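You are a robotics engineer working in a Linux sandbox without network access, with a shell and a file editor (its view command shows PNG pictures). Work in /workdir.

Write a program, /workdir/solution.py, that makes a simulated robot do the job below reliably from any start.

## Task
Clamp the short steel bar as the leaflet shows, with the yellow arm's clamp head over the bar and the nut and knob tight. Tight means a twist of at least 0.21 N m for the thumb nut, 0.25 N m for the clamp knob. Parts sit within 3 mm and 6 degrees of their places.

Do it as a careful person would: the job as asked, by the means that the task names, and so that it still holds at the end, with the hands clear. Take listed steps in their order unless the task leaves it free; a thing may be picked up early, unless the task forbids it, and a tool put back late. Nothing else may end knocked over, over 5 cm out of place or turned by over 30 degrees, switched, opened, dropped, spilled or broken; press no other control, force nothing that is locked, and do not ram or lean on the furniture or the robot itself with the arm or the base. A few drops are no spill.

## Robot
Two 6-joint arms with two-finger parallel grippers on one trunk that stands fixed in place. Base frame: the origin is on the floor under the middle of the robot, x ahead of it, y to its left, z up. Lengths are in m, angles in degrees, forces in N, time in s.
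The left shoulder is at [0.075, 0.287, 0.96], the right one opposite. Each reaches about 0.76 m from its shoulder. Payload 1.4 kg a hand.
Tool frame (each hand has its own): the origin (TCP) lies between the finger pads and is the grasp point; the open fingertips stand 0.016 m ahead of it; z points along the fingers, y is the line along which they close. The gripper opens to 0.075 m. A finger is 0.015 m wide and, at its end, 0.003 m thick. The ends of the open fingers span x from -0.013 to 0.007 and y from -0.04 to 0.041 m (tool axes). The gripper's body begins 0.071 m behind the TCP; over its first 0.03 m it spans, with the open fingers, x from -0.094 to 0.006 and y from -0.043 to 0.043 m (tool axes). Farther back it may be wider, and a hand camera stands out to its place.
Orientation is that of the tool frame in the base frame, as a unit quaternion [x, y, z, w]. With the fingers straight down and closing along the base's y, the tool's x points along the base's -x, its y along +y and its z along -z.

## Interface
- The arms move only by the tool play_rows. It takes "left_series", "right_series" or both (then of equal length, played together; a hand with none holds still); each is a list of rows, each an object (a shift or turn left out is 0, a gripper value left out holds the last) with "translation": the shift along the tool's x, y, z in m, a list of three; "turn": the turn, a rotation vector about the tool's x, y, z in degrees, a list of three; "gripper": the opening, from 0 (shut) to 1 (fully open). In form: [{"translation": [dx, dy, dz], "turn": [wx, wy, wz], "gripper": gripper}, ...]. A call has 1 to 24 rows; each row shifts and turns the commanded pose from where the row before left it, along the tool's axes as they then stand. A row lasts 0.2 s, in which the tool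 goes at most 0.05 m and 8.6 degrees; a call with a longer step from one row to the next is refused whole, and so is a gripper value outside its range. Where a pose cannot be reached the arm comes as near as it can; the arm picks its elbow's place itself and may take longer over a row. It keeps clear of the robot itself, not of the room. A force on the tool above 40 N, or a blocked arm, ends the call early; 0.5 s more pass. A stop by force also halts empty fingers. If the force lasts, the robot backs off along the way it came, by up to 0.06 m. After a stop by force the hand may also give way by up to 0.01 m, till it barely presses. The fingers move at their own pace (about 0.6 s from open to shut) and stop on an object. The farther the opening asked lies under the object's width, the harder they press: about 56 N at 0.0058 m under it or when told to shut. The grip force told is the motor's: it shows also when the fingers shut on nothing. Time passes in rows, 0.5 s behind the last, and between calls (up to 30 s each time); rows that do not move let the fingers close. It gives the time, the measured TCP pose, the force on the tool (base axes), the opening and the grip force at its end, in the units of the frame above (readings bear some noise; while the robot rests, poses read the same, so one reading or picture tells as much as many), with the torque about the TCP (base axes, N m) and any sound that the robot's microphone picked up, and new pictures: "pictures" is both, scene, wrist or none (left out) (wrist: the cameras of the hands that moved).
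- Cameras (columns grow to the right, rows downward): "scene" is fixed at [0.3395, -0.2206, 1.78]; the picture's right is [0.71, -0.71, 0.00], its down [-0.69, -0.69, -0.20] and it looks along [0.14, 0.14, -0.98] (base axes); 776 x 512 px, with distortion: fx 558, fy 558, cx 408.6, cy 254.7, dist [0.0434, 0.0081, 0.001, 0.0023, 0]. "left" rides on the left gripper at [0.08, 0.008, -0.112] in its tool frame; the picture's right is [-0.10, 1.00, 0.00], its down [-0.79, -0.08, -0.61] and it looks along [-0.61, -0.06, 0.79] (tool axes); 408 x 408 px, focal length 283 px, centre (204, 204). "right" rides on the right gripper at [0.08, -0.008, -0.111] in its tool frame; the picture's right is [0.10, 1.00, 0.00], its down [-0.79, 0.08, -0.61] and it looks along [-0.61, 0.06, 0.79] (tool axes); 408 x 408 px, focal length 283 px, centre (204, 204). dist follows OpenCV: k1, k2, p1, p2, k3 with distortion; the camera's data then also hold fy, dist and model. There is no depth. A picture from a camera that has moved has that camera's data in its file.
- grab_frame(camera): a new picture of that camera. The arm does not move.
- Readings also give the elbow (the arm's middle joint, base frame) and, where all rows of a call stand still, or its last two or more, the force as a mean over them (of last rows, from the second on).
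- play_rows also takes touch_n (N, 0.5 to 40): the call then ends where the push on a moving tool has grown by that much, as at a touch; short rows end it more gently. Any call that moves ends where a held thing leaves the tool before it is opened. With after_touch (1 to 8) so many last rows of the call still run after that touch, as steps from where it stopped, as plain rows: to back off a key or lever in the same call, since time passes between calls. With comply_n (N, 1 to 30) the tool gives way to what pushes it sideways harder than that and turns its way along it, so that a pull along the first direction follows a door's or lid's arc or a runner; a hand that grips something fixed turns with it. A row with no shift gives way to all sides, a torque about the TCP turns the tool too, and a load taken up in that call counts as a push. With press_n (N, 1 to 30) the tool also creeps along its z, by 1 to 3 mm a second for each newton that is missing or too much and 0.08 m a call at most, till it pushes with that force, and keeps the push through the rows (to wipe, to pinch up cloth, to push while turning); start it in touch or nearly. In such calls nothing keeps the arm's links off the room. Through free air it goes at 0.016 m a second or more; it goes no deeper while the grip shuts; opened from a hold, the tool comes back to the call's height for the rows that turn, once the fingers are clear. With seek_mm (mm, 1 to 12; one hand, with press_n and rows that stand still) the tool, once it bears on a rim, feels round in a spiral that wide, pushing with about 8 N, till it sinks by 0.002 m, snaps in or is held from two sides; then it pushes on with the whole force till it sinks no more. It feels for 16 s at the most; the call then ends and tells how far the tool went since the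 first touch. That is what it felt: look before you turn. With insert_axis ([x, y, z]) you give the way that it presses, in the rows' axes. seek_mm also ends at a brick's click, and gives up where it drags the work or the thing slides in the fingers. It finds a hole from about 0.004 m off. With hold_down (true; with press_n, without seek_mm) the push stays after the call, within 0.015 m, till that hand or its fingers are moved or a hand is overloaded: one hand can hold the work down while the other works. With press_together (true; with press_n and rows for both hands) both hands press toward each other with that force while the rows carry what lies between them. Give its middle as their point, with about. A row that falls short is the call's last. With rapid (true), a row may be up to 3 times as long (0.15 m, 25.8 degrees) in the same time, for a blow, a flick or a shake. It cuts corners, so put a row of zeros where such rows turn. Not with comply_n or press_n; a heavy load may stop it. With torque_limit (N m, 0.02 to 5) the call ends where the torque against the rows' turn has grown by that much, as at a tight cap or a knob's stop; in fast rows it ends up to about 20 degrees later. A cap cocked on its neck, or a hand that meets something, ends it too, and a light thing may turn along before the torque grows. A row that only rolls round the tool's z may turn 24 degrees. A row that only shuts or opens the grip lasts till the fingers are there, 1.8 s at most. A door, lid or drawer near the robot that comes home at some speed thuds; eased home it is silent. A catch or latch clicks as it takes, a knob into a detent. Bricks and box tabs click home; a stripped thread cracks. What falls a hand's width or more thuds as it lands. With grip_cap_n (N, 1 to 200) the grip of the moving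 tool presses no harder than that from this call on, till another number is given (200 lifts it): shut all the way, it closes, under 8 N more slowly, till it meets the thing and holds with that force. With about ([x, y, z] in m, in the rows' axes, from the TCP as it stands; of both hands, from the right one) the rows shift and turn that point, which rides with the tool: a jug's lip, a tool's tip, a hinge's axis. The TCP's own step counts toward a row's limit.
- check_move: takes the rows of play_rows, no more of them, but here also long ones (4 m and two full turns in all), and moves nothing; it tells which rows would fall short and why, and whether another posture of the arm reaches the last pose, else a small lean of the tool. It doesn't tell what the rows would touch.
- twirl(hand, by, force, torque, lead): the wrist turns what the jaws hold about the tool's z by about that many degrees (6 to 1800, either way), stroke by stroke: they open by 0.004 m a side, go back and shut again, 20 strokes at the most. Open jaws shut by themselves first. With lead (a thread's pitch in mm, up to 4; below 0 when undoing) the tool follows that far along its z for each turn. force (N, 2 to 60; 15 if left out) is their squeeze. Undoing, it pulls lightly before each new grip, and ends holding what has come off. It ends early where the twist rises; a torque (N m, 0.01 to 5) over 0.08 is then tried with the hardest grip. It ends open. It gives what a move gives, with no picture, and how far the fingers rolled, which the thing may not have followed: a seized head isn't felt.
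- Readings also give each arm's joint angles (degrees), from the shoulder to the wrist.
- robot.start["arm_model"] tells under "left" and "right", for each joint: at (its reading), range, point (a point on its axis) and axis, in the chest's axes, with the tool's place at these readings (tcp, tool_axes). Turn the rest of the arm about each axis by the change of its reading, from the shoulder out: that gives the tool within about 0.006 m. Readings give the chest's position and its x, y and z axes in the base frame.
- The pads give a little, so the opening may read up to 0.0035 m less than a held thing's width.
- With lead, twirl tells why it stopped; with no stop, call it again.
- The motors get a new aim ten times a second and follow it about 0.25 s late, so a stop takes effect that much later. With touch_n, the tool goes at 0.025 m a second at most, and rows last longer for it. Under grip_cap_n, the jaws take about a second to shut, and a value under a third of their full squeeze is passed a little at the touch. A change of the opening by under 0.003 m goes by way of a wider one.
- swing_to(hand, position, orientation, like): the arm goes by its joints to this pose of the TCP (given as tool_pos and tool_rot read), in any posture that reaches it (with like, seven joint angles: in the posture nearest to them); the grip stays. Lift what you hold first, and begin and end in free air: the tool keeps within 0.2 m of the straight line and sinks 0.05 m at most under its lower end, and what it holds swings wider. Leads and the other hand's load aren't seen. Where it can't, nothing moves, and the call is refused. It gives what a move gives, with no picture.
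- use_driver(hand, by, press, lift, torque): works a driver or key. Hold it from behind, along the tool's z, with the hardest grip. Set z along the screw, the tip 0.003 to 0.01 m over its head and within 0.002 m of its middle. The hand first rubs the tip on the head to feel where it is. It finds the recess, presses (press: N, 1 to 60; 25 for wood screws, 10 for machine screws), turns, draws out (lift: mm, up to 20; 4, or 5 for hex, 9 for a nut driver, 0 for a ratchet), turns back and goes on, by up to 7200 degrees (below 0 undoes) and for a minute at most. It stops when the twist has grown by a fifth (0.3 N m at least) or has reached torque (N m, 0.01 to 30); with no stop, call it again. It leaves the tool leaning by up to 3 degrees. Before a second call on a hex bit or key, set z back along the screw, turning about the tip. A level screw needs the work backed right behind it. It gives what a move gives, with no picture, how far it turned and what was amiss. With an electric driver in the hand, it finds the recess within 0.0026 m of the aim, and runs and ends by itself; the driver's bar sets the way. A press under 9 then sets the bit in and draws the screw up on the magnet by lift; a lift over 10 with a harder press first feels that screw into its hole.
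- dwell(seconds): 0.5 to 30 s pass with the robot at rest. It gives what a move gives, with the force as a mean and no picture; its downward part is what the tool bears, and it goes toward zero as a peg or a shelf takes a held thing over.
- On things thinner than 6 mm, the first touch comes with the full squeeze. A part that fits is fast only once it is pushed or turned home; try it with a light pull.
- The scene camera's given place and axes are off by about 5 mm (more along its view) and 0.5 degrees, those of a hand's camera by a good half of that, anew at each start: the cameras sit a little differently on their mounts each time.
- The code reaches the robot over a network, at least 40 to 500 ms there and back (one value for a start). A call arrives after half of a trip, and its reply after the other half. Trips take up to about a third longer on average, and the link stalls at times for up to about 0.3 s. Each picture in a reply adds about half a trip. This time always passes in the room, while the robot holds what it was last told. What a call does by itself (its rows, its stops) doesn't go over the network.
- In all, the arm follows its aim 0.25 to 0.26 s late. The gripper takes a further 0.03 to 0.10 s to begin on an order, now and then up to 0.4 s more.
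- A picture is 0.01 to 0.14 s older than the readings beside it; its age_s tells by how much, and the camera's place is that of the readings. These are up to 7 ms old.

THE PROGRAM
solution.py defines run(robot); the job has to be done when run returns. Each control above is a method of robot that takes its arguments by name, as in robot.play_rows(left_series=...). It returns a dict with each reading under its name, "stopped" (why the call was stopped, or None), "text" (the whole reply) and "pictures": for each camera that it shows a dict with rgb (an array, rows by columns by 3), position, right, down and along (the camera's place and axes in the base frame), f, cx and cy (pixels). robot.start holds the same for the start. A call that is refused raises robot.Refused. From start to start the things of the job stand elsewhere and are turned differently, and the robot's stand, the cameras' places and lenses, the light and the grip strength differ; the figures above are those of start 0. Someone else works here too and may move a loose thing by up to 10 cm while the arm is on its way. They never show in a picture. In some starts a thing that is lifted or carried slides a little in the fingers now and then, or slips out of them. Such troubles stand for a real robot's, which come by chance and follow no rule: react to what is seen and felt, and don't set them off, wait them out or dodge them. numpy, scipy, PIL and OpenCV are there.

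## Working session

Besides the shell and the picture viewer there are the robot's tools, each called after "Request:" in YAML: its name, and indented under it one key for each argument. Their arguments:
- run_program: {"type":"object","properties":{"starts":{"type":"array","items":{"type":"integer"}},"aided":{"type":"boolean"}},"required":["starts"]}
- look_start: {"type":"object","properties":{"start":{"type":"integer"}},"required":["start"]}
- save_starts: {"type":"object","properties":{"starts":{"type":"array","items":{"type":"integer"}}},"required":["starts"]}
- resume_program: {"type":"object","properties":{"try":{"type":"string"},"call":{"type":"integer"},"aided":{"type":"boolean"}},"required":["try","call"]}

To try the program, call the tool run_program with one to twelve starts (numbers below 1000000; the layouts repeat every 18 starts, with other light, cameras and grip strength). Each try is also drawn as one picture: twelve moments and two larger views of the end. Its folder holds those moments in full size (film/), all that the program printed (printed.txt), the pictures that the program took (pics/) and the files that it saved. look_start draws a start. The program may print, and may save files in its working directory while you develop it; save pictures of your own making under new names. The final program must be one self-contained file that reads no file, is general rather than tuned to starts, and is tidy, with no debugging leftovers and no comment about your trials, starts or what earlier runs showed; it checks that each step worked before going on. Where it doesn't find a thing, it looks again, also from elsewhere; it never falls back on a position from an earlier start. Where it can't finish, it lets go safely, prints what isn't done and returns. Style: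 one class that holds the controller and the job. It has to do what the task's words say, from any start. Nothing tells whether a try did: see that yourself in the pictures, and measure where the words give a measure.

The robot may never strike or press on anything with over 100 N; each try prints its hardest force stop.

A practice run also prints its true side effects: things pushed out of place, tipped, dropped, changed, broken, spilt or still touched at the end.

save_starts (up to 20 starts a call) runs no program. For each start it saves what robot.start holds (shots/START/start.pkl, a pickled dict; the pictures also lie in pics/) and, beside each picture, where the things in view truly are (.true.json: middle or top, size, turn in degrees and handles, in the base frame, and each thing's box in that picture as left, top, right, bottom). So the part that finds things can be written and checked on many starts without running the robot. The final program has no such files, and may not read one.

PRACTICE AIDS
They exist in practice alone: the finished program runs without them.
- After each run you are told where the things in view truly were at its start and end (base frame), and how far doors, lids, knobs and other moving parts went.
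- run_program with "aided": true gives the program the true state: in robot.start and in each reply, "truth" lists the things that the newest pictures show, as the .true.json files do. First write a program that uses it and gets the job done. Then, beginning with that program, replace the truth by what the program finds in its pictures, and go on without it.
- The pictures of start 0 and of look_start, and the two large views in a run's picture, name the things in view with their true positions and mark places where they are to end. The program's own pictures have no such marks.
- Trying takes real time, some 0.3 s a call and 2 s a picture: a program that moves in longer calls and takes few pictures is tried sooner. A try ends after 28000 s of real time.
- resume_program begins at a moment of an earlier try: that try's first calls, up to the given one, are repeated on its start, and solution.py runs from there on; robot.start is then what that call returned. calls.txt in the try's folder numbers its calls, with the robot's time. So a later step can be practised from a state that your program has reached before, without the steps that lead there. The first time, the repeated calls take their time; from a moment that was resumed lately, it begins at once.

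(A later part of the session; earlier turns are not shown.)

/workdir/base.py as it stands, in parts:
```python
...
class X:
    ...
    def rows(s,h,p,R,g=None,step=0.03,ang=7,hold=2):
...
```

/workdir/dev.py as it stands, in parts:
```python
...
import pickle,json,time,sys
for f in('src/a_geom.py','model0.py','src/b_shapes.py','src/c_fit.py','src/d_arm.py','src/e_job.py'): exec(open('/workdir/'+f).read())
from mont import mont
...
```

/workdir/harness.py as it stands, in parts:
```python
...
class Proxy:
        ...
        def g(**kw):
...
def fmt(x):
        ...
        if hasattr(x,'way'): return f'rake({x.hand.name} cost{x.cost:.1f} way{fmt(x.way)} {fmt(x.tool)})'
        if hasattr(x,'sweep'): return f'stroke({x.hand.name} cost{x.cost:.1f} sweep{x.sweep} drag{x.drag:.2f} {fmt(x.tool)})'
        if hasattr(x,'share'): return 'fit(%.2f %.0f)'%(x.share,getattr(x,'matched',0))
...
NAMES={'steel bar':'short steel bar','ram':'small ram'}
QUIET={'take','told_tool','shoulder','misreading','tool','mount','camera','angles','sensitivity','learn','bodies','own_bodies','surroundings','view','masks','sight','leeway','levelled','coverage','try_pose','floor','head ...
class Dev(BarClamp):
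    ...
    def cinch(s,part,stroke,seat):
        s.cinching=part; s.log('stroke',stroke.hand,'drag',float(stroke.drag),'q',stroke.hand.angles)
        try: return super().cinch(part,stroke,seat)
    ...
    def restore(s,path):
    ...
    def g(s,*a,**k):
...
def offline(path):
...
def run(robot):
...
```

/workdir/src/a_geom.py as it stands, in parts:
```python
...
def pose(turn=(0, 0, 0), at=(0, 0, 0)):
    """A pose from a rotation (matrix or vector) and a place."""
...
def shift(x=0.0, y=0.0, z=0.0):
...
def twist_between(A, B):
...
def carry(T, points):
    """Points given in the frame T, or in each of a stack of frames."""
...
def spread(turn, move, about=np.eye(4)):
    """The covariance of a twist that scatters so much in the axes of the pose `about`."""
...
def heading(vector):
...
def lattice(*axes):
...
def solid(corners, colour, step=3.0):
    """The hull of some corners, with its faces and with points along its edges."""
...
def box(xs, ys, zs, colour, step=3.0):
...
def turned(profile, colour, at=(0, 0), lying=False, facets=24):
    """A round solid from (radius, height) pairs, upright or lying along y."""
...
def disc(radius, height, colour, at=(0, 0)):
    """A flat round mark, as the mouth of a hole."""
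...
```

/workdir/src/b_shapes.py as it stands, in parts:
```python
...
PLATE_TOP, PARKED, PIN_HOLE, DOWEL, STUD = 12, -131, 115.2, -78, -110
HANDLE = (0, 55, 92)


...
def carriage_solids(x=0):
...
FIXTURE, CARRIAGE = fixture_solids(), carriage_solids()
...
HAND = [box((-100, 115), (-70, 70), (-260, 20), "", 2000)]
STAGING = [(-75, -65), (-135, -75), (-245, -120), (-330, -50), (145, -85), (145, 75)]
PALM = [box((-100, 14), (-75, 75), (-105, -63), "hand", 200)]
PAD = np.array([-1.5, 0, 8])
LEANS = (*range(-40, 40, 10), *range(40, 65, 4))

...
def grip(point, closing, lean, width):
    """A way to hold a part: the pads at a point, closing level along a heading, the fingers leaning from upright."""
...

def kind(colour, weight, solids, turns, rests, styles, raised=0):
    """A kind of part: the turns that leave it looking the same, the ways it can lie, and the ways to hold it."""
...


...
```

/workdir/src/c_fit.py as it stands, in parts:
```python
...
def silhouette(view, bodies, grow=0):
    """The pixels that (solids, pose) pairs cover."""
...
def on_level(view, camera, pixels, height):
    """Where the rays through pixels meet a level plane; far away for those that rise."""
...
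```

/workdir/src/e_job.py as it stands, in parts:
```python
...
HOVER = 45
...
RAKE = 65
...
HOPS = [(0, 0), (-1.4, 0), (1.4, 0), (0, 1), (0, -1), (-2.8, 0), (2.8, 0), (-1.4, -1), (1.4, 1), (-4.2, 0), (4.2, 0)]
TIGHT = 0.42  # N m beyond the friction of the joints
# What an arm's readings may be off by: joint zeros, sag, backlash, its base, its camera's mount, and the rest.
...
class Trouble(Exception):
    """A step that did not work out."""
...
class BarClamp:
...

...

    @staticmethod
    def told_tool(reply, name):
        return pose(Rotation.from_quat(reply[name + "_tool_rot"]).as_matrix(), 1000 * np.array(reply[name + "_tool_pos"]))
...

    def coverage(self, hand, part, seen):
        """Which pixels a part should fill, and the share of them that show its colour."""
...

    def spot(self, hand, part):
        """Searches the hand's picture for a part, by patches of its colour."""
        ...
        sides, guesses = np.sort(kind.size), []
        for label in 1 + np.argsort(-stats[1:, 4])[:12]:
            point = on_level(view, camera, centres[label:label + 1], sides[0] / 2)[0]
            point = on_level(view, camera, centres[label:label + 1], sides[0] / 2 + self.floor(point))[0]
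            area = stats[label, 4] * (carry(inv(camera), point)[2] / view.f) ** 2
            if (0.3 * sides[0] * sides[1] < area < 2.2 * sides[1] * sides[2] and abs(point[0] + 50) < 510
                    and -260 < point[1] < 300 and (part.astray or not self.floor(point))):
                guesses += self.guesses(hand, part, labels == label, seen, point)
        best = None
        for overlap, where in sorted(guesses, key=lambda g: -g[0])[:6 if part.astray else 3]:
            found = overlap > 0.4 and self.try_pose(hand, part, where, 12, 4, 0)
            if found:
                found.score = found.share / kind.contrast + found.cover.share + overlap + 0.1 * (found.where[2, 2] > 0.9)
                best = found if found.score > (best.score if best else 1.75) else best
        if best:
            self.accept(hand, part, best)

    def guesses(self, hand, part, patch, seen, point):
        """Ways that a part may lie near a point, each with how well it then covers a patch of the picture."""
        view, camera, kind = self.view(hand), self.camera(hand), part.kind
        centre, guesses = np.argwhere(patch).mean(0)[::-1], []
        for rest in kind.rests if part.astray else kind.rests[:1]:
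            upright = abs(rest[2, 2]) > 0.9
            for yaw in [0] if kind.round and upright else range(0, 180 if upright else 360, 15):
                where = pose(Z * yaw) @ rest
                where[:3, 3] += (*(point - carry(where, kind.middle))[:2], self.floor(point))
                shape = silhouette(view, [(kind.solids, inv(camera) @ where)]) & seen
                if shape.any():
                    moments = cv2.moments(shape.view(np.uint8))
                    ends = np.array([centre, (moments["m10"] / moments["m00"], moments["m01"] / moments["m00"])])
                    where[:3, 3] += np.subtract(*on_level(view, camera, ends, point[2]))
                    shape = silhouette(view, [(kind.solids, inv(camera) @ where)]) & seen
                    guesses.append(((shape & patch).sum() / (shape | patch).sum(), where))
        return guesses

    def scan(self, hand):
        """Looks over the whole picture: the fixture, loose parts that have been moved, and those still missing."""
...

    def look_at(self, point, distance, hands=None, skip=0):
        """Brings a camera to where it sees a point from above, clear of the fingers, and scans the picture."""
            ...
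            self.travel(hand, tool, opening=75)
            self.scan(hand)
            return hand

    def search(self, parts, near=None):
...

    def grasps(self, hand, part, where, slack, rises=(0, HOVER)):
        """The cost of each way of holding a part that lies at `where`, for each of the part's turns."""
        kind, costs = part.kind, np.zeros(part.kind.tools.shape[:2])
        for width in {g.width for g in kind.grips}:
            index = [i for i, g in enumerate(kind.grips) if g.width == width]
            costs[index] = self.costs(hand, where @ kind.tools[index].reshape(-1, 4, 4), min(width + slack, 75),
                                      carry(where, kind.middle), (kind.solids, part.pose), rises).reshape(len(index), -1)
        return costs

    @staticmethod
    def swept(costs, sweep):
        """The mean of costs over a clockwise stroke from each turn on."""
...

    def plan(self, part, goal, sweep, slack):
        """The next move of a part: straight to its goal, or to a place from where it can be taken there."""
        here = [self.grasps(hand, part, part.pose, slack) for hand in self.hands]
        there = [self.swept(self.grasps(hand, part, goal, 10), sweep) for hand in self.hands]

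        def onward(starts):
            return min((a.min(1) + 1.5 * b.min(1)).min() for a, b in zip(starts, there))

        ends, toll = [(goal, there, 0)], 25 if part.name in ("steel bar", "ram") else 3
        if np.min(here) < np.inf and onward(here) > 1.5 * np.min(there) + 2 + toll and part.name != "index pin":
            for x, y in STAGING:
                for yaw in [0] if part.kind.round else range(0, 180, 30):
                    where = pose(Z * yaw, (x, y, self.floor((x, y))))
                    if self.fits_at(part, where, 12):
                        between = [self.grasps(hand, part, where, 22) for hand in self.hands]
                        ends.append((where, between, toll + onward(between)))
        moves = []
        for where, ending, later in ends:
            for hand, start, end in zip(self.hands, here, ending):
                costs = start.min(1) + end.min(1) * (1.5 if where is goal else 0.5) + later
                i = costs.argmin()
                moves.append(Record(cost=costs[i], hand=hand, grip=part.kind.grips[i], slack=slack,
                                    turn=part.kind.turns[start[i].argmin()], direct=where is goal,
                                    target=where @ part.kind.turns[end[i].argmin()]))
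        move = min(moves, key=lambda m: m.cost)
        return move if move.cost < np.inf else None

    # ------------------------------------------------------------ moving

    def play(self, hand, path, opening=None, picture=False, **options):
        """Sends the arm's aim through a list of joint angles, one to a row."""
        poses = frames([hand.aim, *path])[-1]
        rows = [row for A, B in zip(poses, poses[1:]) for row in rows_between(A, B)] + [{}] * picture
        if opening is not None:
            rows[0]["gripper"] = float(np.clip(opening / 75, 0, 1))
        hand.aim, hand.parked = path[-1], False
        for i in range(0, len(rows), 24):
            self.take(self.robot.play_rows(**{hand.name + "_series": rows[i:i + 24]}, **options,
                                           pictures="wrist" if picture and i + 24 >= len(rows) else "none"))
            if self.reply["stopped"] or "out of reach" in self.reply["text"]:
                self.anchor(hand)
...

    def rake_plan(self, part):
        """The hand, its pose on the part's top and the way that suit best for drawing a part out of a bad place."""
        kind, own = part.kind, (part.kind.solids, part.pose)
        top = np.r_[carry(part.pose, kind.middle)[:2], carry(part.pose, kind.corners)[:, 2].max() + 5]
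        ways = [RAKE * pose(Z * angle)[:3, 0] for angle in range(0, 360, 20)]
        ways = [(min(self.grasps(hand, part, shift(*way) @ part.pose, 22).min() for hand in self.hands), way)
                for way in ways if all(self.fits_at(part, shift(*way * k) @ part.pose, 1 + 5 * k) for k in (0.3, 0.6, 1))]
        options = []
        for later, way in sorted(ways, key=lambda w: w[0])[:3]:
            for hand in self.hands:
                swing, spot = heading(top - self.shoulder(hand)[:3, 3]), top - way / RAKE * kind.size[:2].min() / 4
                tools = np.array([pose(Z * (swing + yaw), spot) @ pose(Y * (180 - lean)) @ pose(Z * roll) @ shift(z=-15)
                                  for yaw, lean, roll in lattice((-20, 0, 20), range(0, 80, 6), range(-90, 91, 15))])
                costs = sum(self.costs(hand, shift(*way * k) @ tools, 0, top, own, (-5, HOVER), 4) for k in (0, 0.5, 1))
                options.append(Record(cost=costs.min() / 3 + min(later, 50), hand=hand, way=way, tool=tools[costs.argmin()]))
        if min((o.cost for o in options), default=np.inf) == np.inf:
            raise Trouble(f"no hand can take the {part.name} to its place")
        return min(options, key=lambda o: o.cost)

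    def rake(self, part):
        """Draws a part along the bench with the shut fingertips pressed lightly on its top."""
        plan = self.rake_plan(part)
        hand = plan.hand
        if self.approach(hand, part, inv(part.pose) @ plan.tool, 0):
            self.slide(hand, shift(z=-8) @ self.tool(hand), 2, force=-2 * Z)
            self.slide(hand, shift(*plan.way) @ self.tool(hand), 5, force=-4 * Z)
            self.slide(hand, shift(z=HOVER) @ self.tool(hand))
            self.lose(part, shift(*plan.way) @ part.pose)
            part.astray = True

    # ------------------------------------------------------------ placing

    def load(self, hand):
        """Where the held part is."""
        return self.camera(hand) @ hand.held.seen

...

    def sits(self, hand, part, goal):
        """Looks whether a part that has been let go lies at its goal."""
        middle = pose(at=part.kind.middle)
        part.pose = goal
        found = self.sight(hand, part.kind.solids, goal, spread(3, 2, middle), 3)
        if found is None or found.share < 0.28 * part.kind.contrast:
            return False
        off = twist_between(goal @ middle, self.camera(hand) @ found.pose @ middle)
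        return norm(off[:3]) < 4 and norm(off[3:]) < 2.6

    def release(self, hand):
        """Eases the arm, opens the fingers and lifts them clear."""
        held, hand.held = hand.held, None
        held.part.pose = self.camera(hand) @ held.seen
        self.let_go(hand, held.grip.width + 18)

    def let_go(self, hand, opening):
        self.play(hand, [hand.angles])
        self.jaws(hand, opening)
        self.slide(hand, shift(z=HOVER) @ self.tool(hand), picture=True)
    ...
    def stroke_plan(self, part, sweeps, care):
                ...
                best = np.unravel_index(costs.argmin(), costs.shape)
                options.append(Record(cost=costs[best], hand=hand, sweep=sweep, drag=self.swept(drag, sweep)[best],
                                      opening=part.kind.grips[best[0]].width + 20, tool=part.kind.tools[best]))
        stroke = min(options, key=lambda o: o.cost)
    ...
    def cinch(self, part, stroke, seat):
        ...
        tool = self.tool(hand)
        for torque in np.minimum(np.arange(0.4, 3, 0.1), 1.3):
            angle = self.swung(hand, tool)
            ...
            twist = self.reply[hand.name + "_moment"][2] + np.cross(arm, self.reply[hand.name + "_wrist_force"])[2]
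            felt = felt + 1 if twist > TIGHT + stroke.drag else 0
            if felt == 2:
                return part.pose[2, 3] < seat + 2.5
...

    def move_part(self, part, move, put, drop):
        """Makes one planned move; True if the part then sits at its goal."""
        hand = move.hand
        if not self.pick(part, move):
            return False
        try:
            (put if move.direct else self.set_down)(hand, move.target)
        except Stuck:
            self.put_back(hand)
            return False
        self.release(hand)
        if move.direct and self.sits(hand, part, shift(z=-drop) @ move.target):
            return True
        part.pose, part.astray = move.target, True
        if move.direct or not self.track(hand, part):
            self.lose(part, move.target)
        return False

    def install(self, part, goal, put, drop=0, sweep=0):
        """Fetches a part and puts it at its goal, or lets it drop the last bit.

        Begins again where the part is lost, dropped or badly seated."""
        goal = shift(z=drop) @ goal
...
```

View /workdir/v/a.png

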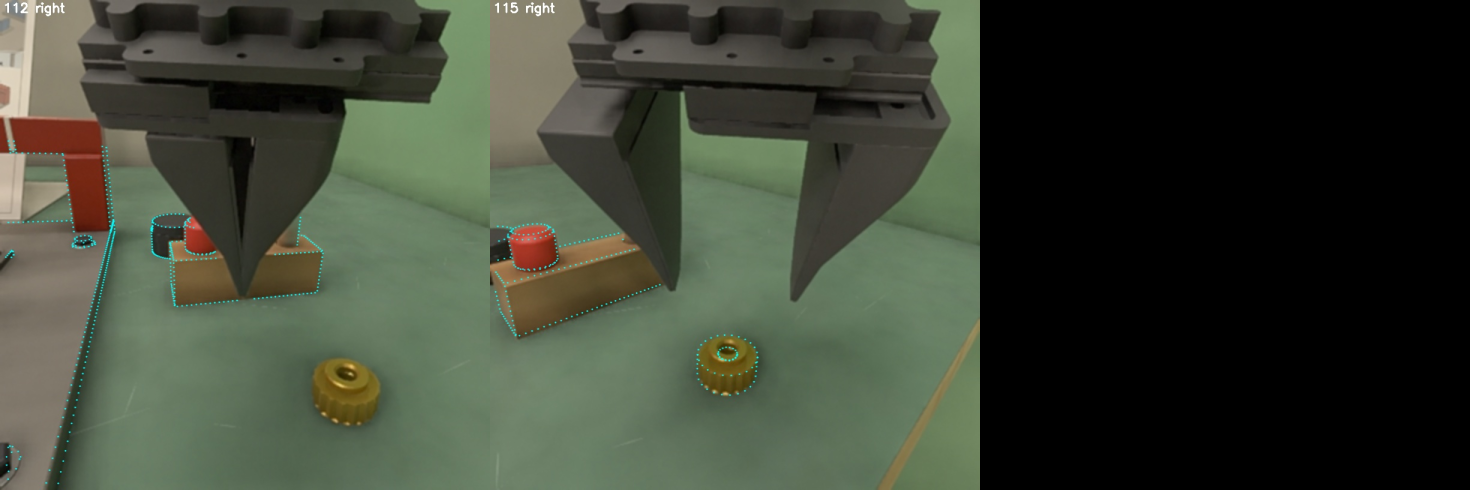

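```bash
cd /workdir && ./tq 033_start4 480 483;  ./tq 033_start4 498 501;  ./tq 033_start4 516 519; grep -c "" /dev/null; for d in runs/0{2,3}*; do n=$(grep -cE "left the tool|w7[45]\.[0-9] *$" $d/out.txt 2>/dev/null); echo -n "${d#runs/}:$n "; done; echo; D=runs/033_start4 ./m 3 0.6 475 493 511
```

```text
480 play_ 3  [0.6636,-0.0198,0.793] F [5.7,1.1,0.9] M [0.06,0.02,0.06] 0.0 q  
481 play_ 6  [0.6681,-0.0194,0.7917] F [-7.4,-2.7,4.3] M [-0.04,0.04,-0.02] 0.0 q  
482 play_ 15  [0.6189,-0.0756,0.7656] F [6.3,3.8,-2.2] M [-0.1,0.12,-0.07] 0.0 q  
483 play_ 5  [0.6184,-0.076,0.8058] F [-1.9,0.7,-2.8] M [0.02,-0.1,-0.05] 0.0 q  
498 play_ 3  [0.6666,-0.021,0.7914] F [2.6,0.8,0.0] M [-0.04,0.02,-0.01] 0.0 q  
499 play_ 6  [0.6712,-0.0212,0.7898] F [0.9,0.5,4.3] M [-0.04,0.08,-0.02] 0.0 q  
500 play_ 15  [0.6223,-0.0781,0.7643] F [7.6,3.2,-2.0] M [-0.16,0.1,-0.07] 0.0 q  
501 play_ 5  [0.6231,-0.078,0.8081] F [1.1,1.2,-2.2] M [0.05,-0.09,-0.03] 0.0 q  
516 play_ 3  [0.6655,-0.0191,0.7881] F [-5.8,-2.8,1.1] M [-0.01,-0.08,-0.04] 0.0 q  
517 play_ 6  [0.6674,-0.0194,0.7862] F [-9.2,-2.4,4.9] M [0.05,-0.04,-0.01] 0.0 q  
518 play_ 15  [0.632,-0.0695,0.785] F [6.2,2.2,2.4] M [0.11,-0.06,-0.05] 0.0 q  
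519 play_ 5  [0.6322,-0.069,0.8289] F [1.7,0.0,-3.3] M [0.03,-0.05,-0.05] 0.0 q  
0
020_start0:0 021_start0:0 022_start0:1 023_start0:1 024_start0:0 025_start1:0 025_start2:1 026_start0:0 027_start1:0 028_start1:0 029_start1:0 030_start13:0 031_start0:0 031_start6:0 031_start7:0 031_start8:0 032_start0:0 032_start6:0 032_start7:0 032_start8:0 033_start2:3 033_start3:4 033_start4:4 033_start8:1 ls: cannot access 'runs/033_start4/dbg/0475*.jpg': No such file or directory
ls: cannot access 'runs/033_start4/dbg/0493*.jpg': No such file or directory
ls: cannot access 'runs/033_start4/dbg/0511*.jpg': No such file or directory
Traceback (most recent call last):
  File "/workdir/mont.py", line 12, in <module>
    mont(sys.argv[4:],int(sys.argv[2]),sys.argv[1],float(sys.argv[3]))
    ~~~~^^^^^^^^^^^^^^^^^^^^^^^^^^^^^^^^^^^^^^^^^^^^^^^^^^^^^^^^^^^^^^
  File "/workdir/mont.py", line 5, in mont
    h=max(i.shape[0] for i in ims); w=max(i.shape[1] for i in ims)
ValueError: max() iterable argument is empty
```

View /workdir/v/a.png

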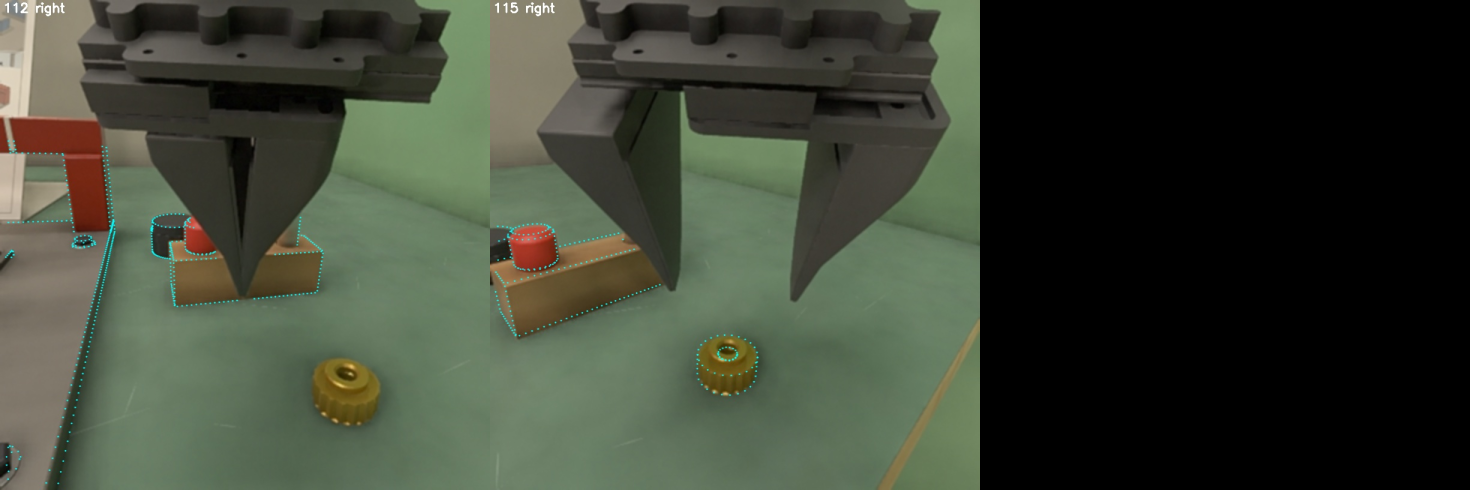

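```bash
cd /workdir && cat zoom.py; ls runs/033_start3/ck | sed -n 20,60p | tr '\n' ' '; python3 zoom.py "thumb nut" 6 32 runs/033_start3/ck/v0101r.pkl runs/033_start3/ck/v0103r.pkl runs/033_start3/ck/v0115r.pkl runs/033_start3/ck/v0117r.pkl
```

```text
from harness import *
def zoom(s,h,point,k=6,r=60,dots=True):
    v=h.view
    px=project(v,carry(inv(s.camera(h)),point)); x,y=px.astype(int)
    im=cv2.resize((255*(v.rgb[...,::-1]/255)**.6).astype(np.uint8),None,fx=k,fy=k,interpolation=cv2.INTER_CUBIC)
    bs=s.surroundings(h); up=s.camera(h)[2,:3]
    for i,(so,T) in enumerate(bs*dots):
        if not len(so) or so[0].colour=='hand': continue
        try: e=outline(v,so,T,bs[:i]+bs[i+1:],up)
        except Exception: continue
        for p in project(v,carry(T,e.points)): cv2.circle(im,tuple((((p+.5)*k-.5)*16).astype(int)),24,(255,255,0),-1,cv2.LINE_AA,4)
    im=np.pad(im,((r*k,r*k),(r*k,r*k),(0,0)))
    return im[y*k:(y+2*r)*k,x*k:(x+2*r)*k][::-1,::-1]
if __name__=='__main__':
    # zoom.py part k r ck...
    s=offline(None); ims=[]
    for f in sys.argv[4:]:
        s.restore(f); h=[h for h in s.hands if h.view is not None][0]
        if ',' in sys.argv[1]: pt=np.array(eval(sys.argv[1]),float)
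        else:
            p=[p for p in s.parts if sys.argv[1] in p.name][0]; pt=carry(p.pose if p.pose is not None else s.load(h),p.kind.middle)
        ims.append(zoom(s,h,pt,int(sys.argv[2]),int(sys.argv[3])))
    cv2.imwrite('v/a.png',np.hstack(ims))
v0044l.pkl v0047l.pkl v0050l.pkl v0052l.pkl v0054l.pkl v0059l.pkl v0061l.pkl v0062l.pkl v0066l.pkl v0070l.pkl v0073l.pkl v0074l.pkl v0076l.pkl v0080l.pkl v0083l.pkl v0084l.pkl v0086l.pkl v0093l.pkl v0096l.pkl v0099l.pkl v0101r.pkl v0103r.pkl v0110r.pkl v0112r.pkl v0114r.pkl v0115r.pkl v0117r.pkl v0123r.pkl v0126r.pkl v0127r.pkl v0135r.pkl v0150r.pkl v0160r.pkl v0171r.pkl v0184r.pkl v0196r.pkl v0209r.pkl v0210r.pkl v0211r.pkl v0213l.pkl v0215r.pkl 
```

```bash
cd /workdir && cat > t18.py <<'E'
from zoom import *
s=offline(None); rows=[]
for name,r,fs in (('thumb nut',32,['033_start3/ck/v0101r','033_start3/ck/v0103r','033_start3/ck/v0115r','033_start3/ck/v0117r']),('clamp knob',48,['033_start4/ck/v0521r','033_start4/ck/v0520r','033_start4/ck/v0503r','033_start4/ck/v0462r'])):
  for dots in (False,True):
    ims=[]
    for f in fs:
        s.restore('runs/'+f+'.pkl'); h=[h for h in s.hands if h.view is not None][0]; p=s.part(name)
        ims.append(zoom(s,h,carry(p.pose,p.kind.middle),192//r,r,dots))
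    if name=='thumb nut' or dots: rows.append(np.hstack(ims))
cv2.imwrite('v/a.png',np.vstack(rows))
E
python3 t18.py
```

```text
(no output)
```

View /workdir/v/a.png

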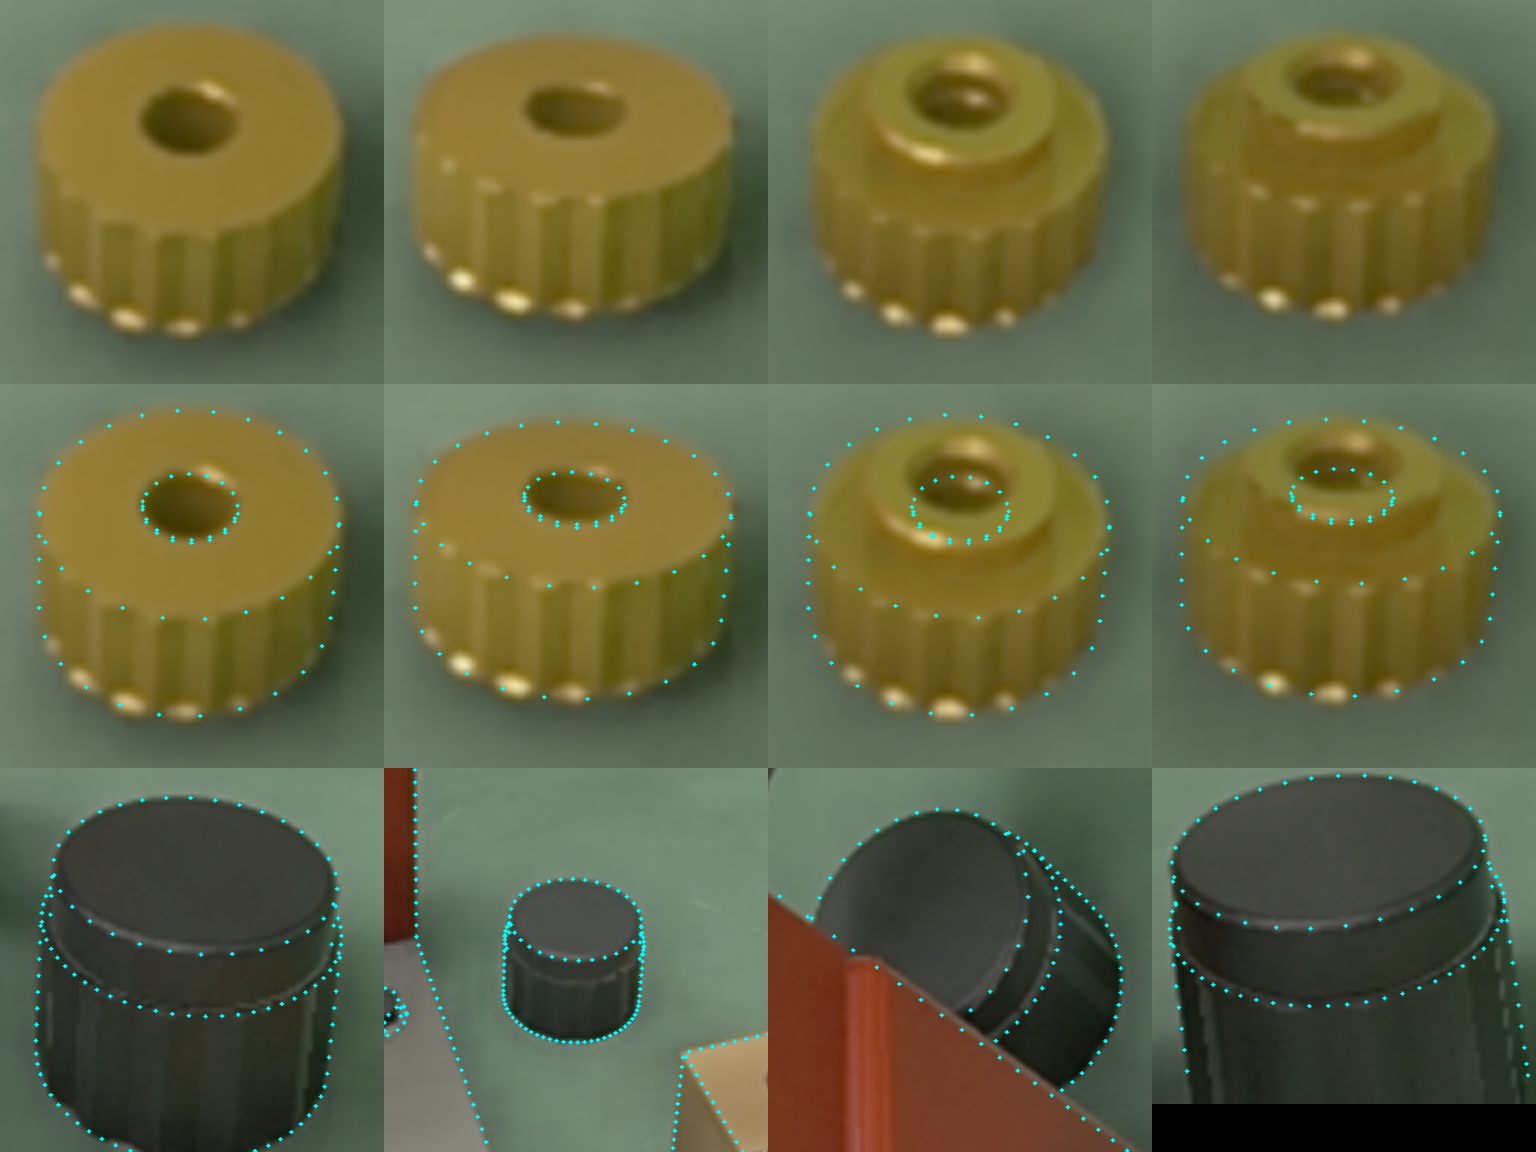

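```bash
cd /workdir && cat > ed.py <<'E'
def sub(path, old, new, cnt=1):
    t=open(path).read()
    assert t.count(old)>=1, (path, old[:60])
    assert cnt!=1 or t.count(old)==1, ('multi', old[:60])
    open(path,'w').write(t.replace(old,new))
def between(path, a, b, new):
    t=open(path).read(); i=t.index(a); j=t.index(b,i) if b else len(t)
    open(path,'w').write(t[:i]+new+t[j:])
A,B,C,D,Ej=['/workdir/src/'+x for x in('a_geom.py','b_shapes.py','c_fit.py','d_arm.py','e_job.py')]
E
python3 - <<'E'
from ed import *
sub(B,'LEANS = (*range(-40, 40, 10), *range(40, 65, 4))','LEANS = range(-180, 180, 5)')
between(B,'def kind(',None,'''def kind(colour, weight, solids, rests, styles, spin=None, reversible=False):
    """A kind of part: the ways it can lie on a level face, and the ways to hold it.

    It looks the same after a half turn, after any turn about its axis `spin`, and upside down if it is reversible."""
    corners = np.vstack([s.corners for s in solids])
    low, high = corners.min(0), corners.max(0)
    middle = pose(at=(low + high) / 2)
    turns = [pose(), pose(Z * 180)] if spin is None else [pose(spin * angle) for angle in range(0, 360, 10)]
    turns = np.array([middle @ turn @ pose(X * flip) @ inv(middle) for flip in (0, 180)[:1 + reversible] for turn in turns])
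    rests = [shift(z=-carry(pose(turn), corners)[:, 2].min()) @ pose(turn) for turn in rests]
    grips = [grip(point, closing, lean, width) for point, closing, width in styles for lean in LEANS]
    return Record(colour=colour, weight=weight, solids=solids, turns=turns, rests=rests, grips=grips, corners=corners,
                  tools=turns @ np.array([g.tool for g in grips])[:, None], middle=middle[:3, 3], size=high - low,
                  round=spin is Z, contrast=0.5 if colour == "steel" else 1)


def part_kinds():
    vee = [solid([(side * x, y, z) for y in (-12.2, 12.2)
                  for x, z in ((0, 0.5), (22.2, 0.5), (22.2, 29.9), (17.6, 29.9), (0, 12.3))], "blue", 2) for side in (-1, 1)]
    stop = [box((-14, 14), (-32, 32), (0, 26), "orange", 2)] + [disc(4.9, z, "hole", (0, y)) for y in (-16, 16) for z in (0.25, 26)]
    nut = [turned([(13.7, 4.2), (13.7, 15)], "brass"), turned([(8.6, 0), (8.6, 4.5)], "brass"),
           disc(4.4, 15, "hole"), disc(4.6, 0.25, "hole")]
    bar = [turned([(11.5, -60), (12.45, -59), (12.45, 59), (11.5, 60)], "steel", (0, 12.5), lying=True)]
    pin = [turned([(9.8, 30), (10.8, 31), (10.8, 48), (8.8, 50)], "cherry"),
           turned([(2.9, 0), (3.9, 1.5), (3.9, 31)], "steel", facets=16)]
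    ram = [turned([(6, 0), (7, 1), (7, 71), (6, 72)], "steel", facets=16)]
    knob = [turned([(20, 0), (20, 20)], "dark", facets=32), turned([(18.8, 19), (18.8, 27.3)], "dark", facets=32),
            disc(12.5, 0.25, "hole")]
    upright, side, end, over = 0 * X, X * 90, Y * 90, X * 180
    return {"vee block": kind("blue", 1.8, vee, [upright, side, end, over],
                              [((0, 0, 18), 0, 45), ((0, 0, 13), 0, 45), ((14, 0, 18), 90, 25), ((-14, 0, 18), 90, 25)]),
            "end stop": kind("orange", 2.0, stop, [upright, side, end],
                             [((0, 0, 15), 0, 28), ((0, 16, 17), 0, 28), ((0, -16, 17), 0, 28), ((0, 0, 17), 90, 64)],
                             reversible=True),
            "thumb nut": kind("brass", 0.6, nut, [upright, side, over], [((0, 0, z), 0, 27) for z in (11.5, 15, 3.5)], Z),
            "steel bar": kind("steel", 4.5, bar, [upright], [((0, 0, 12.5), 0, 25)], Y, reversible=True),
            "index pin": kind("cherry", 0.3, pin, [side, X * 77, over], [((0, 0, z), 0, 22) for z in (43, 37)], Z),
            "ram": kind("steel", 0.8, ram, [side, upright], [((0, y, 66), 0, 14) for y in (0, 4)], Z, reversible=True),
            "clamp knob": kind("dark", 0.6, knob, [upright, side, over], [((0, 0, z), 0, 40) for z in (14, 24)], Z),
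            "holder": kind("wood", 0, [box((-50, 50), (-16, 16), (0, 32), "wood")], [upright], [])}


def restings(kind, rests, point, step):
    """The poses of a part that lies in one of some ways over a point of a level face, its heading in steps."""
    for rest in rests:
        upright = abs(rest[2, 2]) > 0.9
        for yaw in [0] if kind.round and upright else range(0, 180 if upright else 360, step):
            where = pose(Z * yaw) @ rest
            yield shift(*(point - carry(where, kind.middle))[:2], point[2]) @ where
''')
sub(B,'tools=turns @ np.array([g.tool for g in grips])[:, None]','tools=turns @ np.reshape([g.tool for g in grips], (-1, 1, 4, 4))')
sub(B,'HANDLE = (0, 55, 92)','HANDLE = (0, 55, 92)\nSTOP_TOP, CRADLE = 38, 7.7')
sub(B,'STAGING = [(-75, -65), (-135, -75), (-245, -120), (-330, -50), (145, -85), (145, 75)]','STAGING = [(-75, -65), (-135, -75), (-165, -55), (-245, -110), (-330, -50), (145, -85), (145, 60)]')
between(Ej,'    @staticmethod\n    def leeway(','    def coverage(','''    def loosely(self, part, where):
        """Whether a part may lie askew, as one that has fallen among the plate's ribs and screws."""
        return part.astray and self.floor(carry(where, part.kind.middle)) > 0

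    def leeway(self, part, where, turn, move):
        """How far a part that lies on a level face may be off."""
        spin = 0.01 if part.kind.round and abs(where[2, 2]) > 0.9 else turn
        tilt, rise = (3, 1.5) if self.loosely(part, where) else (0.3, 0.3)
        return spread((tilt, tilt, spin), (move, move, rise), pose(where[:3, :3].T, part.kind.middle))

    def levelled(self, hand, part, where, found):
        """The pose `where`, slid and turned on its level to where a fit has found the part."""
        seen, middle = self.camera(hand) @ found.pose, part.kind.middle
        result = pose(Z * heading((seen @ inv(where))[:3, 0])) @ where
        result[:2, 3] += (carry(seen, middle) - carry(result, middle))[:2]
        return seen if self.loosely(part, where) else result

''')
between(Ej,'    @staticmethod\n    def floor(','    def spot(','''    def floor(self, point):
        """The height of the level face under a point."""
        if self.part("end stop").seated and abs(point[0]) < 14 and -126 < point[1] < -62:
            return STOP_TOP
        return PLATE_TOP if -190 < point[0] < 90 and abs(point[1]) < 135 else 0

''')
between(Ej,'        for label in 1 + np.argsort','    def scan(','''        for label in 1 + np.argsort(-stats[1:, 4])[:12]:
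            for level in (0, PLATE_TOP, STOP_TOP) if part.astray else (0,):
                point = on_level(view, camera, centres[label:label + 1], level + sides[0] / 2)[0]
                area = stats[label, 4] * (carry(inv(camera), point)[2] / view.f) ** 2
                if (0.3 * sides[0] * sides[1] < area < 2.2 * sides[1] * sides[2] and abs(point[0] + 50) < 510
                        and -260 < point[1] < 300 and self.floor(point) == level):
                    guesses += self.guesses(hand, part, labels == label, seen, point)
        best = None
        for overlap, where in sorted(guesses, key=lambda g: -g[0])[:8 if part.astray else 3]:
            found = overlap > 0.4 and self.try_pose(hand, part, where, 12, 4, 0)
            if found:
                found.score = found.share / kind.contrast + found.cover.share + overlap
                best = found if found.score > (best.score if best else 1.7) else best
        if best:
            self.accept(hand, part, best)

    def guesses(self, hand, part, patch, seen, point):
        """Ways that a part may lie near a point, each with how well it then covers a patch of the picture."""
        view, camera, kind = self.view(hand), self.camera(hand), part.kind
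        centre, guesses = np.argwhere(patch).mean(0)[::-1], []
        rests = [shift(z=CRADLE)] * (part.name == "steel bar") + kind.rests
        for where in restings(kind, rests if part.astray else rests[:1], np.r_[point[:2], self.floor(point)], 15):
            shape = silhouette(view, [(kind.solids, inv(camera) @ where)]) & seen
            if shape.any():
                moments = cv2.moments(shape.view(np.uint8))
                ends = np.array([centre, (moments["m10"] / moments["m00"], moments["m01"] / moments["m00"])])
                where[:3, 3] += np.subtract(*on_level(view, camera, ends, point[2]))
                shape = silhouette(view, [(kind.solids, inv(camera) @ where)]) & seen
                guesses.append(((shape & patch).sum() / (shape | patch).sum(), where))
        return guesses

''')
between(Ej,'    def grasps(self','    @staticmethod\n    def swept','''    def grasps(self, hand, part, where, slack, rises=(0, HOVER)):
        """The cost of each way of holding a part that lies at `where`, for each of the part's turns."""
        kind, tools = part.kind, where @ part.kind.tools
        widths, costs = np.array([[g.width] for g in kind.grips]), np.full(tools.shape[:2], np.inf)
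        for width in np.unique(widths):
            level = (widths == width) & (tools[..., 2, 2] < -0.2) & (np.abs(tools[..., 2, 1]) < 0.3)
            costs[level] = self.costs(hand, tools[level], min(width + slack, 75), carry(where, kind.middle),
                                      (kind.solids, part.pose), rises)
        return costs

''')
between(Ej,'    def plan(self','    # ------------------------------------------------------------ moving','''    def plan(self, part, goal, sweep, slack):
        """The next move of a part: straight to its goal, or to a place where a better grip can be taken; or None."""
        kind = part.kind
        here = np.array([self.grasps(hand, part, part.pose, slack) for hand in self.hands])
        there = 1.5 * np.array([self.swept(self.grasps(hand, part, goal, 10), sweep) for hand in self.hands])
        onward, toll = there.min(2), 25 if kind.colour in ("steel", "cherry") and not part.astray else 3
        if here.min() < np.inf and (here.min(2) + onward).min() > onward.min() + toll + 2:
            perches = self.perches(part, toll)
            for _ in range(3):
                for perch in perches:
                    perch.later = (perch.taking.min(2) + onward).min()
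                onward = np.min([onward] + [perch.leaving.min(0) + perch.later for perch in perches], 0)
        costs = here.min(2) + onward
        best = np.unravel_index(costs.argmin(), costs.shape)
        if costs[best] == np.inf:
            return None
        move = Record(cost=costs[best], hand=self.hands[best[0]], grip=kind.grips[best[1]], slack=slack,
                      turn=kind.turns[here[best].argmin()], direct=there[best].min() <= onward[best])
        if move.direct:
            move.target = move.rest = goal @ kind.turns[there[best].argmin()]
        else:
            perch = min(perches, key=lambda p: p.leaving.min(0)[best] + p.later)
            like = perch.likes[perch.leaving[:, best[0], best[1]].argmin(), best[1]]
            move.rest = perch.where @ kind.turns[perch.taking[best[0], like].argmin()]
            tilted = move.rest @ kind.grips[like].tool @ inv(move.grip.tool)
            move.target = shift(z=np.subtract(*(carry(T, kind.corners)[:, 2].min() for T in (move.rest, tilted)))) @ tilted
        return move

    def perches(self, part, toll):
        """Free places to set a part down on its way, with what it costs to take it there and to leave it there.

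        It may be let go a little askew, by a hand that leans like one of its neighbouring grips."""
        kind, perches = part.kind, []
        index, skews = np.arange(len(kind.grips)), np.arange(-3, 4)[:, None]
        likes = index - index % len(LEANS) + (index + skews) % len(LEANS)
        for x, y in STAGING:
            for where in restings(kind, kind.rests if part.astray else kind.rests[:1], np.array([x, y, self.floor((x, y))]), 30):
                if self.fits_at(part, where, 12):
                    taking = np.array([self.grasps(hand, part, where, 22) for hand in self.hands])
                    height = np.ptp(carry(where, kind.corners)[:, 2]) / kind.size.min()
                    leaving = 0.5 * taking.min(2)[:, likes].swapaxes(0, 1) + (0.2 * height * skews ** 2)[..., None]
                    perches.append(Record(where=where, taking=taking, likes=likes, leaving=leaving + toll + 0.3 * height ** 2))
        return perches

''')
between(Ej,'    def rake_plan(self','    # ------------------------------------------------------------ placing','''    def rake_plan(self, part):
        """The hand, its pose behind the part and the way that suit best for drawing a part out of a bad place."""
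        kind, own = part.kind, (part.kind.solids, part.pose)
        corners, middle = carry(part.pose, kind.corners), carry(part.pose, kind.middle)
        options = []
        for angle in range(0, 360, 20):
            back = pose(Z * angle)[:3, 0]
            if not all(self.fits_at(part, shift(*-back * RAKE * k) @ part.pose, 1 + 5 * k) for k in (0.3, 0.6, 1)):
                continue
            later = min(self.grasps(hand, part, shift(*-back * RAKE) @ part.pose, 22).min() for hand in self.hands)
            spot = np.r_[(middle + back * (((corners - middle) @ back).max() + 10))[:2], corners[:, 2].max() + 3]
            shapes = lattice((-20, 0, 20), range(10, 75, 6), range(-90, 91, 15))
            tools = np.array([pose(Z * (angle + yaw), spot) @ pose(Y * (180 - lean)) @ pose(Z * roll) @ shift(z=-15)
                              for yaw, lean, roll in shapes])
            for hand in self.hands:
                costs = sum(self.costs(hand, shift(*-back * RAKE * k) @ tools, 0, middle, own, (-7, HOVER), 2)
                            for k in (0, 0.5, 1)) / 3 + np.abs(shapes[:, 0]) / 20 + min(later, 50)
                options.append(Record(cost=costs.min(), hand=hand, way=-back * RAKE, tool=tools[costs.argmin()]))
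        if min((o.cost for o in options), default=np.inf) == np.inf:
            raise Trouble(f"no hand can take the {part.name} to its place")
        return min(options, key=lambda o: o.cost)

    def rake(self, part):
        """Hooks the shut fingers over a part's far edge and draws it along the bench."""
        plan = self.rake_plan(part)
        hand = plan.hand
        if self.approach(hand, part, inv(part.pose) @ plan.tool, 0):
            hooked = shift(z=-9) @ self.tool(hand)
            self.slide(hand, hooked, 2, force=-1.5 * Z)
            self.slide(hand, shift(*plan.way) @ hooked, 5, force=-1 * Z)
            self.slide(hand, shift(z=HOVER) @ self.tool(hand))
            self.lose(part, shift(*plan.way) @ part.pose)
            part.astray = True

''')
between(Ej,'    def sits(self','    def release(self','''    def sits(self, hand, part, goal):
        """Whether the hand's picture shows a part at its goal."""
        middle, part.pose = pose(at=part.kind.middle), goal
        found = self.sight(hand, part.kind.solids, goal, spread(3, 2, middle), 3)
        if found is None or found.share < 0.28 * part.kind.contrast:
            return False
        off = twist_between(goal @ middle, self.camera(hand) @ found.pose @ middle)
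        return norm(off[:3]) < 4 and norm(off[3:]) < 2.6 and self.coverage(hand, part, found.pose).share > 0.5

    def confirm(self, hand, part, goal):
        """Looks whether a part that has been let go lies at its goal; if that doesn't show, again from elsewhere."""
        for distance in (200, 240):
            if self.sits(hand, part, goal):
                return True
            part.pose = None
            self.look_at(carry(goal, part.kind.middle), distance, [hand], skip=(distance - 200) // 8, scan=False)
        return self.sits(hand, part, goal)

''')
sub(Ej,'def look_at(self, point, distance, hands=None, skip=0):','def look_at(self, point, distance, hands=None, skip=0, scan=True):')
sub(Ej,'''            self.scan(hand)
            return hand
''','''            self.scan(hand) if scan else self.sight_fixture(hand)
''')
between(Ej,'    def move_part(self','    def install(self','''    def move_part(self, part, move, put, drop):
        """Makes one planned move; True if the part then sits at its goal."""
        hand = move.hand
        if not self.pick(part, move):
            return False
        try:
            (put if move.direct else self.set_down)(hand, move.target)
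            self.release(hand)
        except Stuck:
            self.put_back(hand)
            return False
        except Dropped:
            if not move.direct or norm((part.last - move.target[:3, 3])[:2]) > 8:
                raise
        if move.direct and self.confirm(hand, part, shift(z=-drop) @ move.target):
            return True
        part.pose, part.astray = move.rest, True
        if move.direct or not self.track(hand, part):
            self.lose(part, move.rest)
        return False

''')
sub(Ej,'TIGHT = 0.42  # N m beyond the friction of the joints','TIGHT = 0.58  # N m as the wrist reads it, the friction of its own joints included')
sub(Ej,'np.minimum(np.arange(0.4, 3, 0.1), 1.3)','np.minimum(np.arange(0.5, 3, 0.1), 1.15)')
sub(Ej,'''            felt = felt + 1 if twist > TIGHT + stroke.drag else 0
            if felt == 2:''','''            felt = felt + 1 if twist > TIGHT else 0
            if felt == 2 or twist > 1.5 * TIGHT:''')
sub(Ej,'''options.append(Record(cost=costs[best], hand=hand, sweep=sweep, drag=self.swept(drag, sweep)[best],
                                      opening=part.kind.grips[best[0]].width + 20, tool=part.kind.tools[best]))''','''options.append(Record(cost=costs[best], hand=hand, sweep=sweep, tool=part.kind.tools[best],
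                                      opening=part.kind.grips[best[0]].width + 20))''')
sub('harness.py',' drag{x.drag:.2f}','')
sub('harness.py',"'drag',float(stroke.drag),",'')
sub('harness.py',"'run_down',","'run_down','loosely','perches',")
E
cat > t19.py <<'E'
from t11 import *
import sys
# regrasp chains from every rest
for n in map(int,sys.argv[1:]):
  for name,goal,sw in(('vee block',shift(0,38,12),0),('end stop',shift(0,-94,12),0),('thumb nut',shift(0,STUD,45.4),80),('index pin',shift(0,115,86.2),0),('ram',shift(0,0,62.4),0),('clamp knob',shift(0,0,113.6),80)):
    for ri in range(len(s.part(name).kind.rests)):
        F=setup(s,n); p=s.part(name)
        late=name in('index pin','ram','clamp knob')
        if late: s.frame=FIXTURE+carriage_solids(0)
        if name!='vee block':
            s.parts[0].pose,s.parts[1].pose=shift(0,38,12),shift(0,-38,12)
            if name!='end stop': s.parts[2].pose=shift(0,-94,12)
            if late: s.parts[4].pose=shift(0,0,30.4); s.parts[3].pose=shift(0,STUD,38)
        if name=='clamp knob': s.parts[5].pose=shift(0,115,86.2); s.parts[6].pose=None
        pt=np.r_[p.pose[:2,3],0] if name not in('index pin','ram') else np.array([180,-60,0])
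        p.astray=True; ws=list(restings(p.kind,[p.kind.rests[ri]],pt,70)); p.pose=ws[min(1,len(ws)-1)]
        o=f'{n} {name[-4:]} r{ri}:'; t=time.time()
        for k in range(5):
            m=s.plan(p,goal,sw,22)
            if m is None: o+=' NONE'; break
            wl=lambda T:np.degrees(np.arccos(-T[2,2]))*np.sign(-T[2,0])
            o+=f' [{m.hand.name[0]} c{m.cost:.0f} {wl(p.pose@m.turn@m.grip.tool):.0f}>{wl(m.target@m.grip.tool):.0f} @{m.rest[0,3]:.0f},{m.rest[1,3]:.0f} t{np.degrees(np.arccos(m.rest[2,2].clip(-1,1))):.0f}/{np.degrees(np.arccos(m.target[2,2].clip(-1,1))):.0f}]'
            if m.direct: break
            p.pose=m.rest
        print(o,f'{(time.time()-t):.0f}s'); p.astray=False
E
python3 t19.py 7 10
```

```text
Still running in the background as job /tmp/bash_jobs.1000/b61584f64865 (pid 6256).
```

```bash
cat /tmp/bash_jobs.1000/b61584f64865/stdout /tmp/bash_jobs.1000/b61584f64865/stderr | tail -50
```

```text
(no output)
```

```bash
cd /workdir; kill -- -$(cat /tmp/bash_jobs.1000/b61584f64865/pid); cat > t20.py <<'E'
from t11 import *
import cProfile,pstats
F=setup(s,7)
for name,goal in(('vee block',shift(0,38,12)),('thumb nut',shift(0,STUD,45.4))):
    p=s.part(name); p.astray=True; p.pose=next(restings(p.kind,[p.kind.rests[-1]],p.pose[:3,3],70))
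    cProfile.run('m=s.plan(p,goal,0,22)','/tmp/p'); print(fmt(m)); pstats.Stats('/tmp/p').sort_stats('cumtime').print_stats(12)
E
timeout 500 python3 t20.py | grep -vE "^$" | cut -c1-130
```

```text
move(left lean150 w25 cost15.0 to<-150.2 -75.0 34.2 y0 t90> relay)
Mon Dec 21 22:00:45 2026    /tmp/p
         2011700 function calls (2011692 primitive calls) in 21.198 seconds
   Ordered by: cumulative time
   List reduced from 175 to 12 due to restriction <12>
   ncalls  tottime  percall  cumtime  percall filename:lineno(function)
        1    0.000    0.000   21.198   21.198 {built-in method builtins.exec}
        1    0.000    0.000   21.198   21.198 <string>:1(<module>)
        1    0.001    0.001   21.198   21.198 /workdir/harness.py:132(g)
        1    0.008    0.008   21.197   21.197 <string>:428(plan)
        1    0.046    0.046   20.893   20.893 <string>:456(perches)
      364    0.201    0.001   20.301    0.056 <string>:408(grasps)
      728    0.580    0.001   19.963    0.027 <string>:386(costs)
      861    0.194    0.000   14.594    0.017 <string>:373(gaps)
     3696    7.050    0.002   13.877    0.004 <string>:143(room)
   163510    3.942    0.000    3.942    0.000 {method 'reduce' of 'numpy.ufunc' objects}
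    18319    1.688    0.000    1.863    0.000 <string>:44(carry)
    21643    0.049    0.000    1.781    0.000 {method 'min' of 'numpy.ndarray' objects}
move(right lean-135 w27 cost18.8 to<-82.4 -65.1 28.1 y-90 t80> relay)
Mon Dec 21 22:01:08 2026    /tmp/p
         462359 function calls in 22.967 seconds
   Ordered by: cumulative time
   List reduced from 173 to 12 due to restriction <12>
   ncalls  tottime  percall  cumtime  percall filename:lineno(function)
        1    0.000    0.000   22.967   22.967 {built-in method builtins.exec}
        1    0.000    0.000   22.967   22.967 <string>:1(<module>)
        1    0.000    0.000   22.967   22.967 /workdir/harness.py:132(g)
        1    0.003    0.003   22.967   22.967 <string>:428(plan)
      116    0.180    0.002   22.643    0.195 <string>:408(grasps)
      116    0.228    0.002   22.427    0.193 <string>:386(costs)
        1    0.012    0.012   20.879   20.879 <string>:456(perches)
      898   12.985    0.014   20.279    0.023 <string>:143(room)
      200    0.187    0.001   19.678    0.098 <string>:373(gaps)
    42024    4.976    0.000    4.976    0.000 {method 'reduce' of 'numpy.ufunc' objects}
     5493    0.021    0.000    2.422    0.000 {method 'min' of 'numpy.ndarray' objects}
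```

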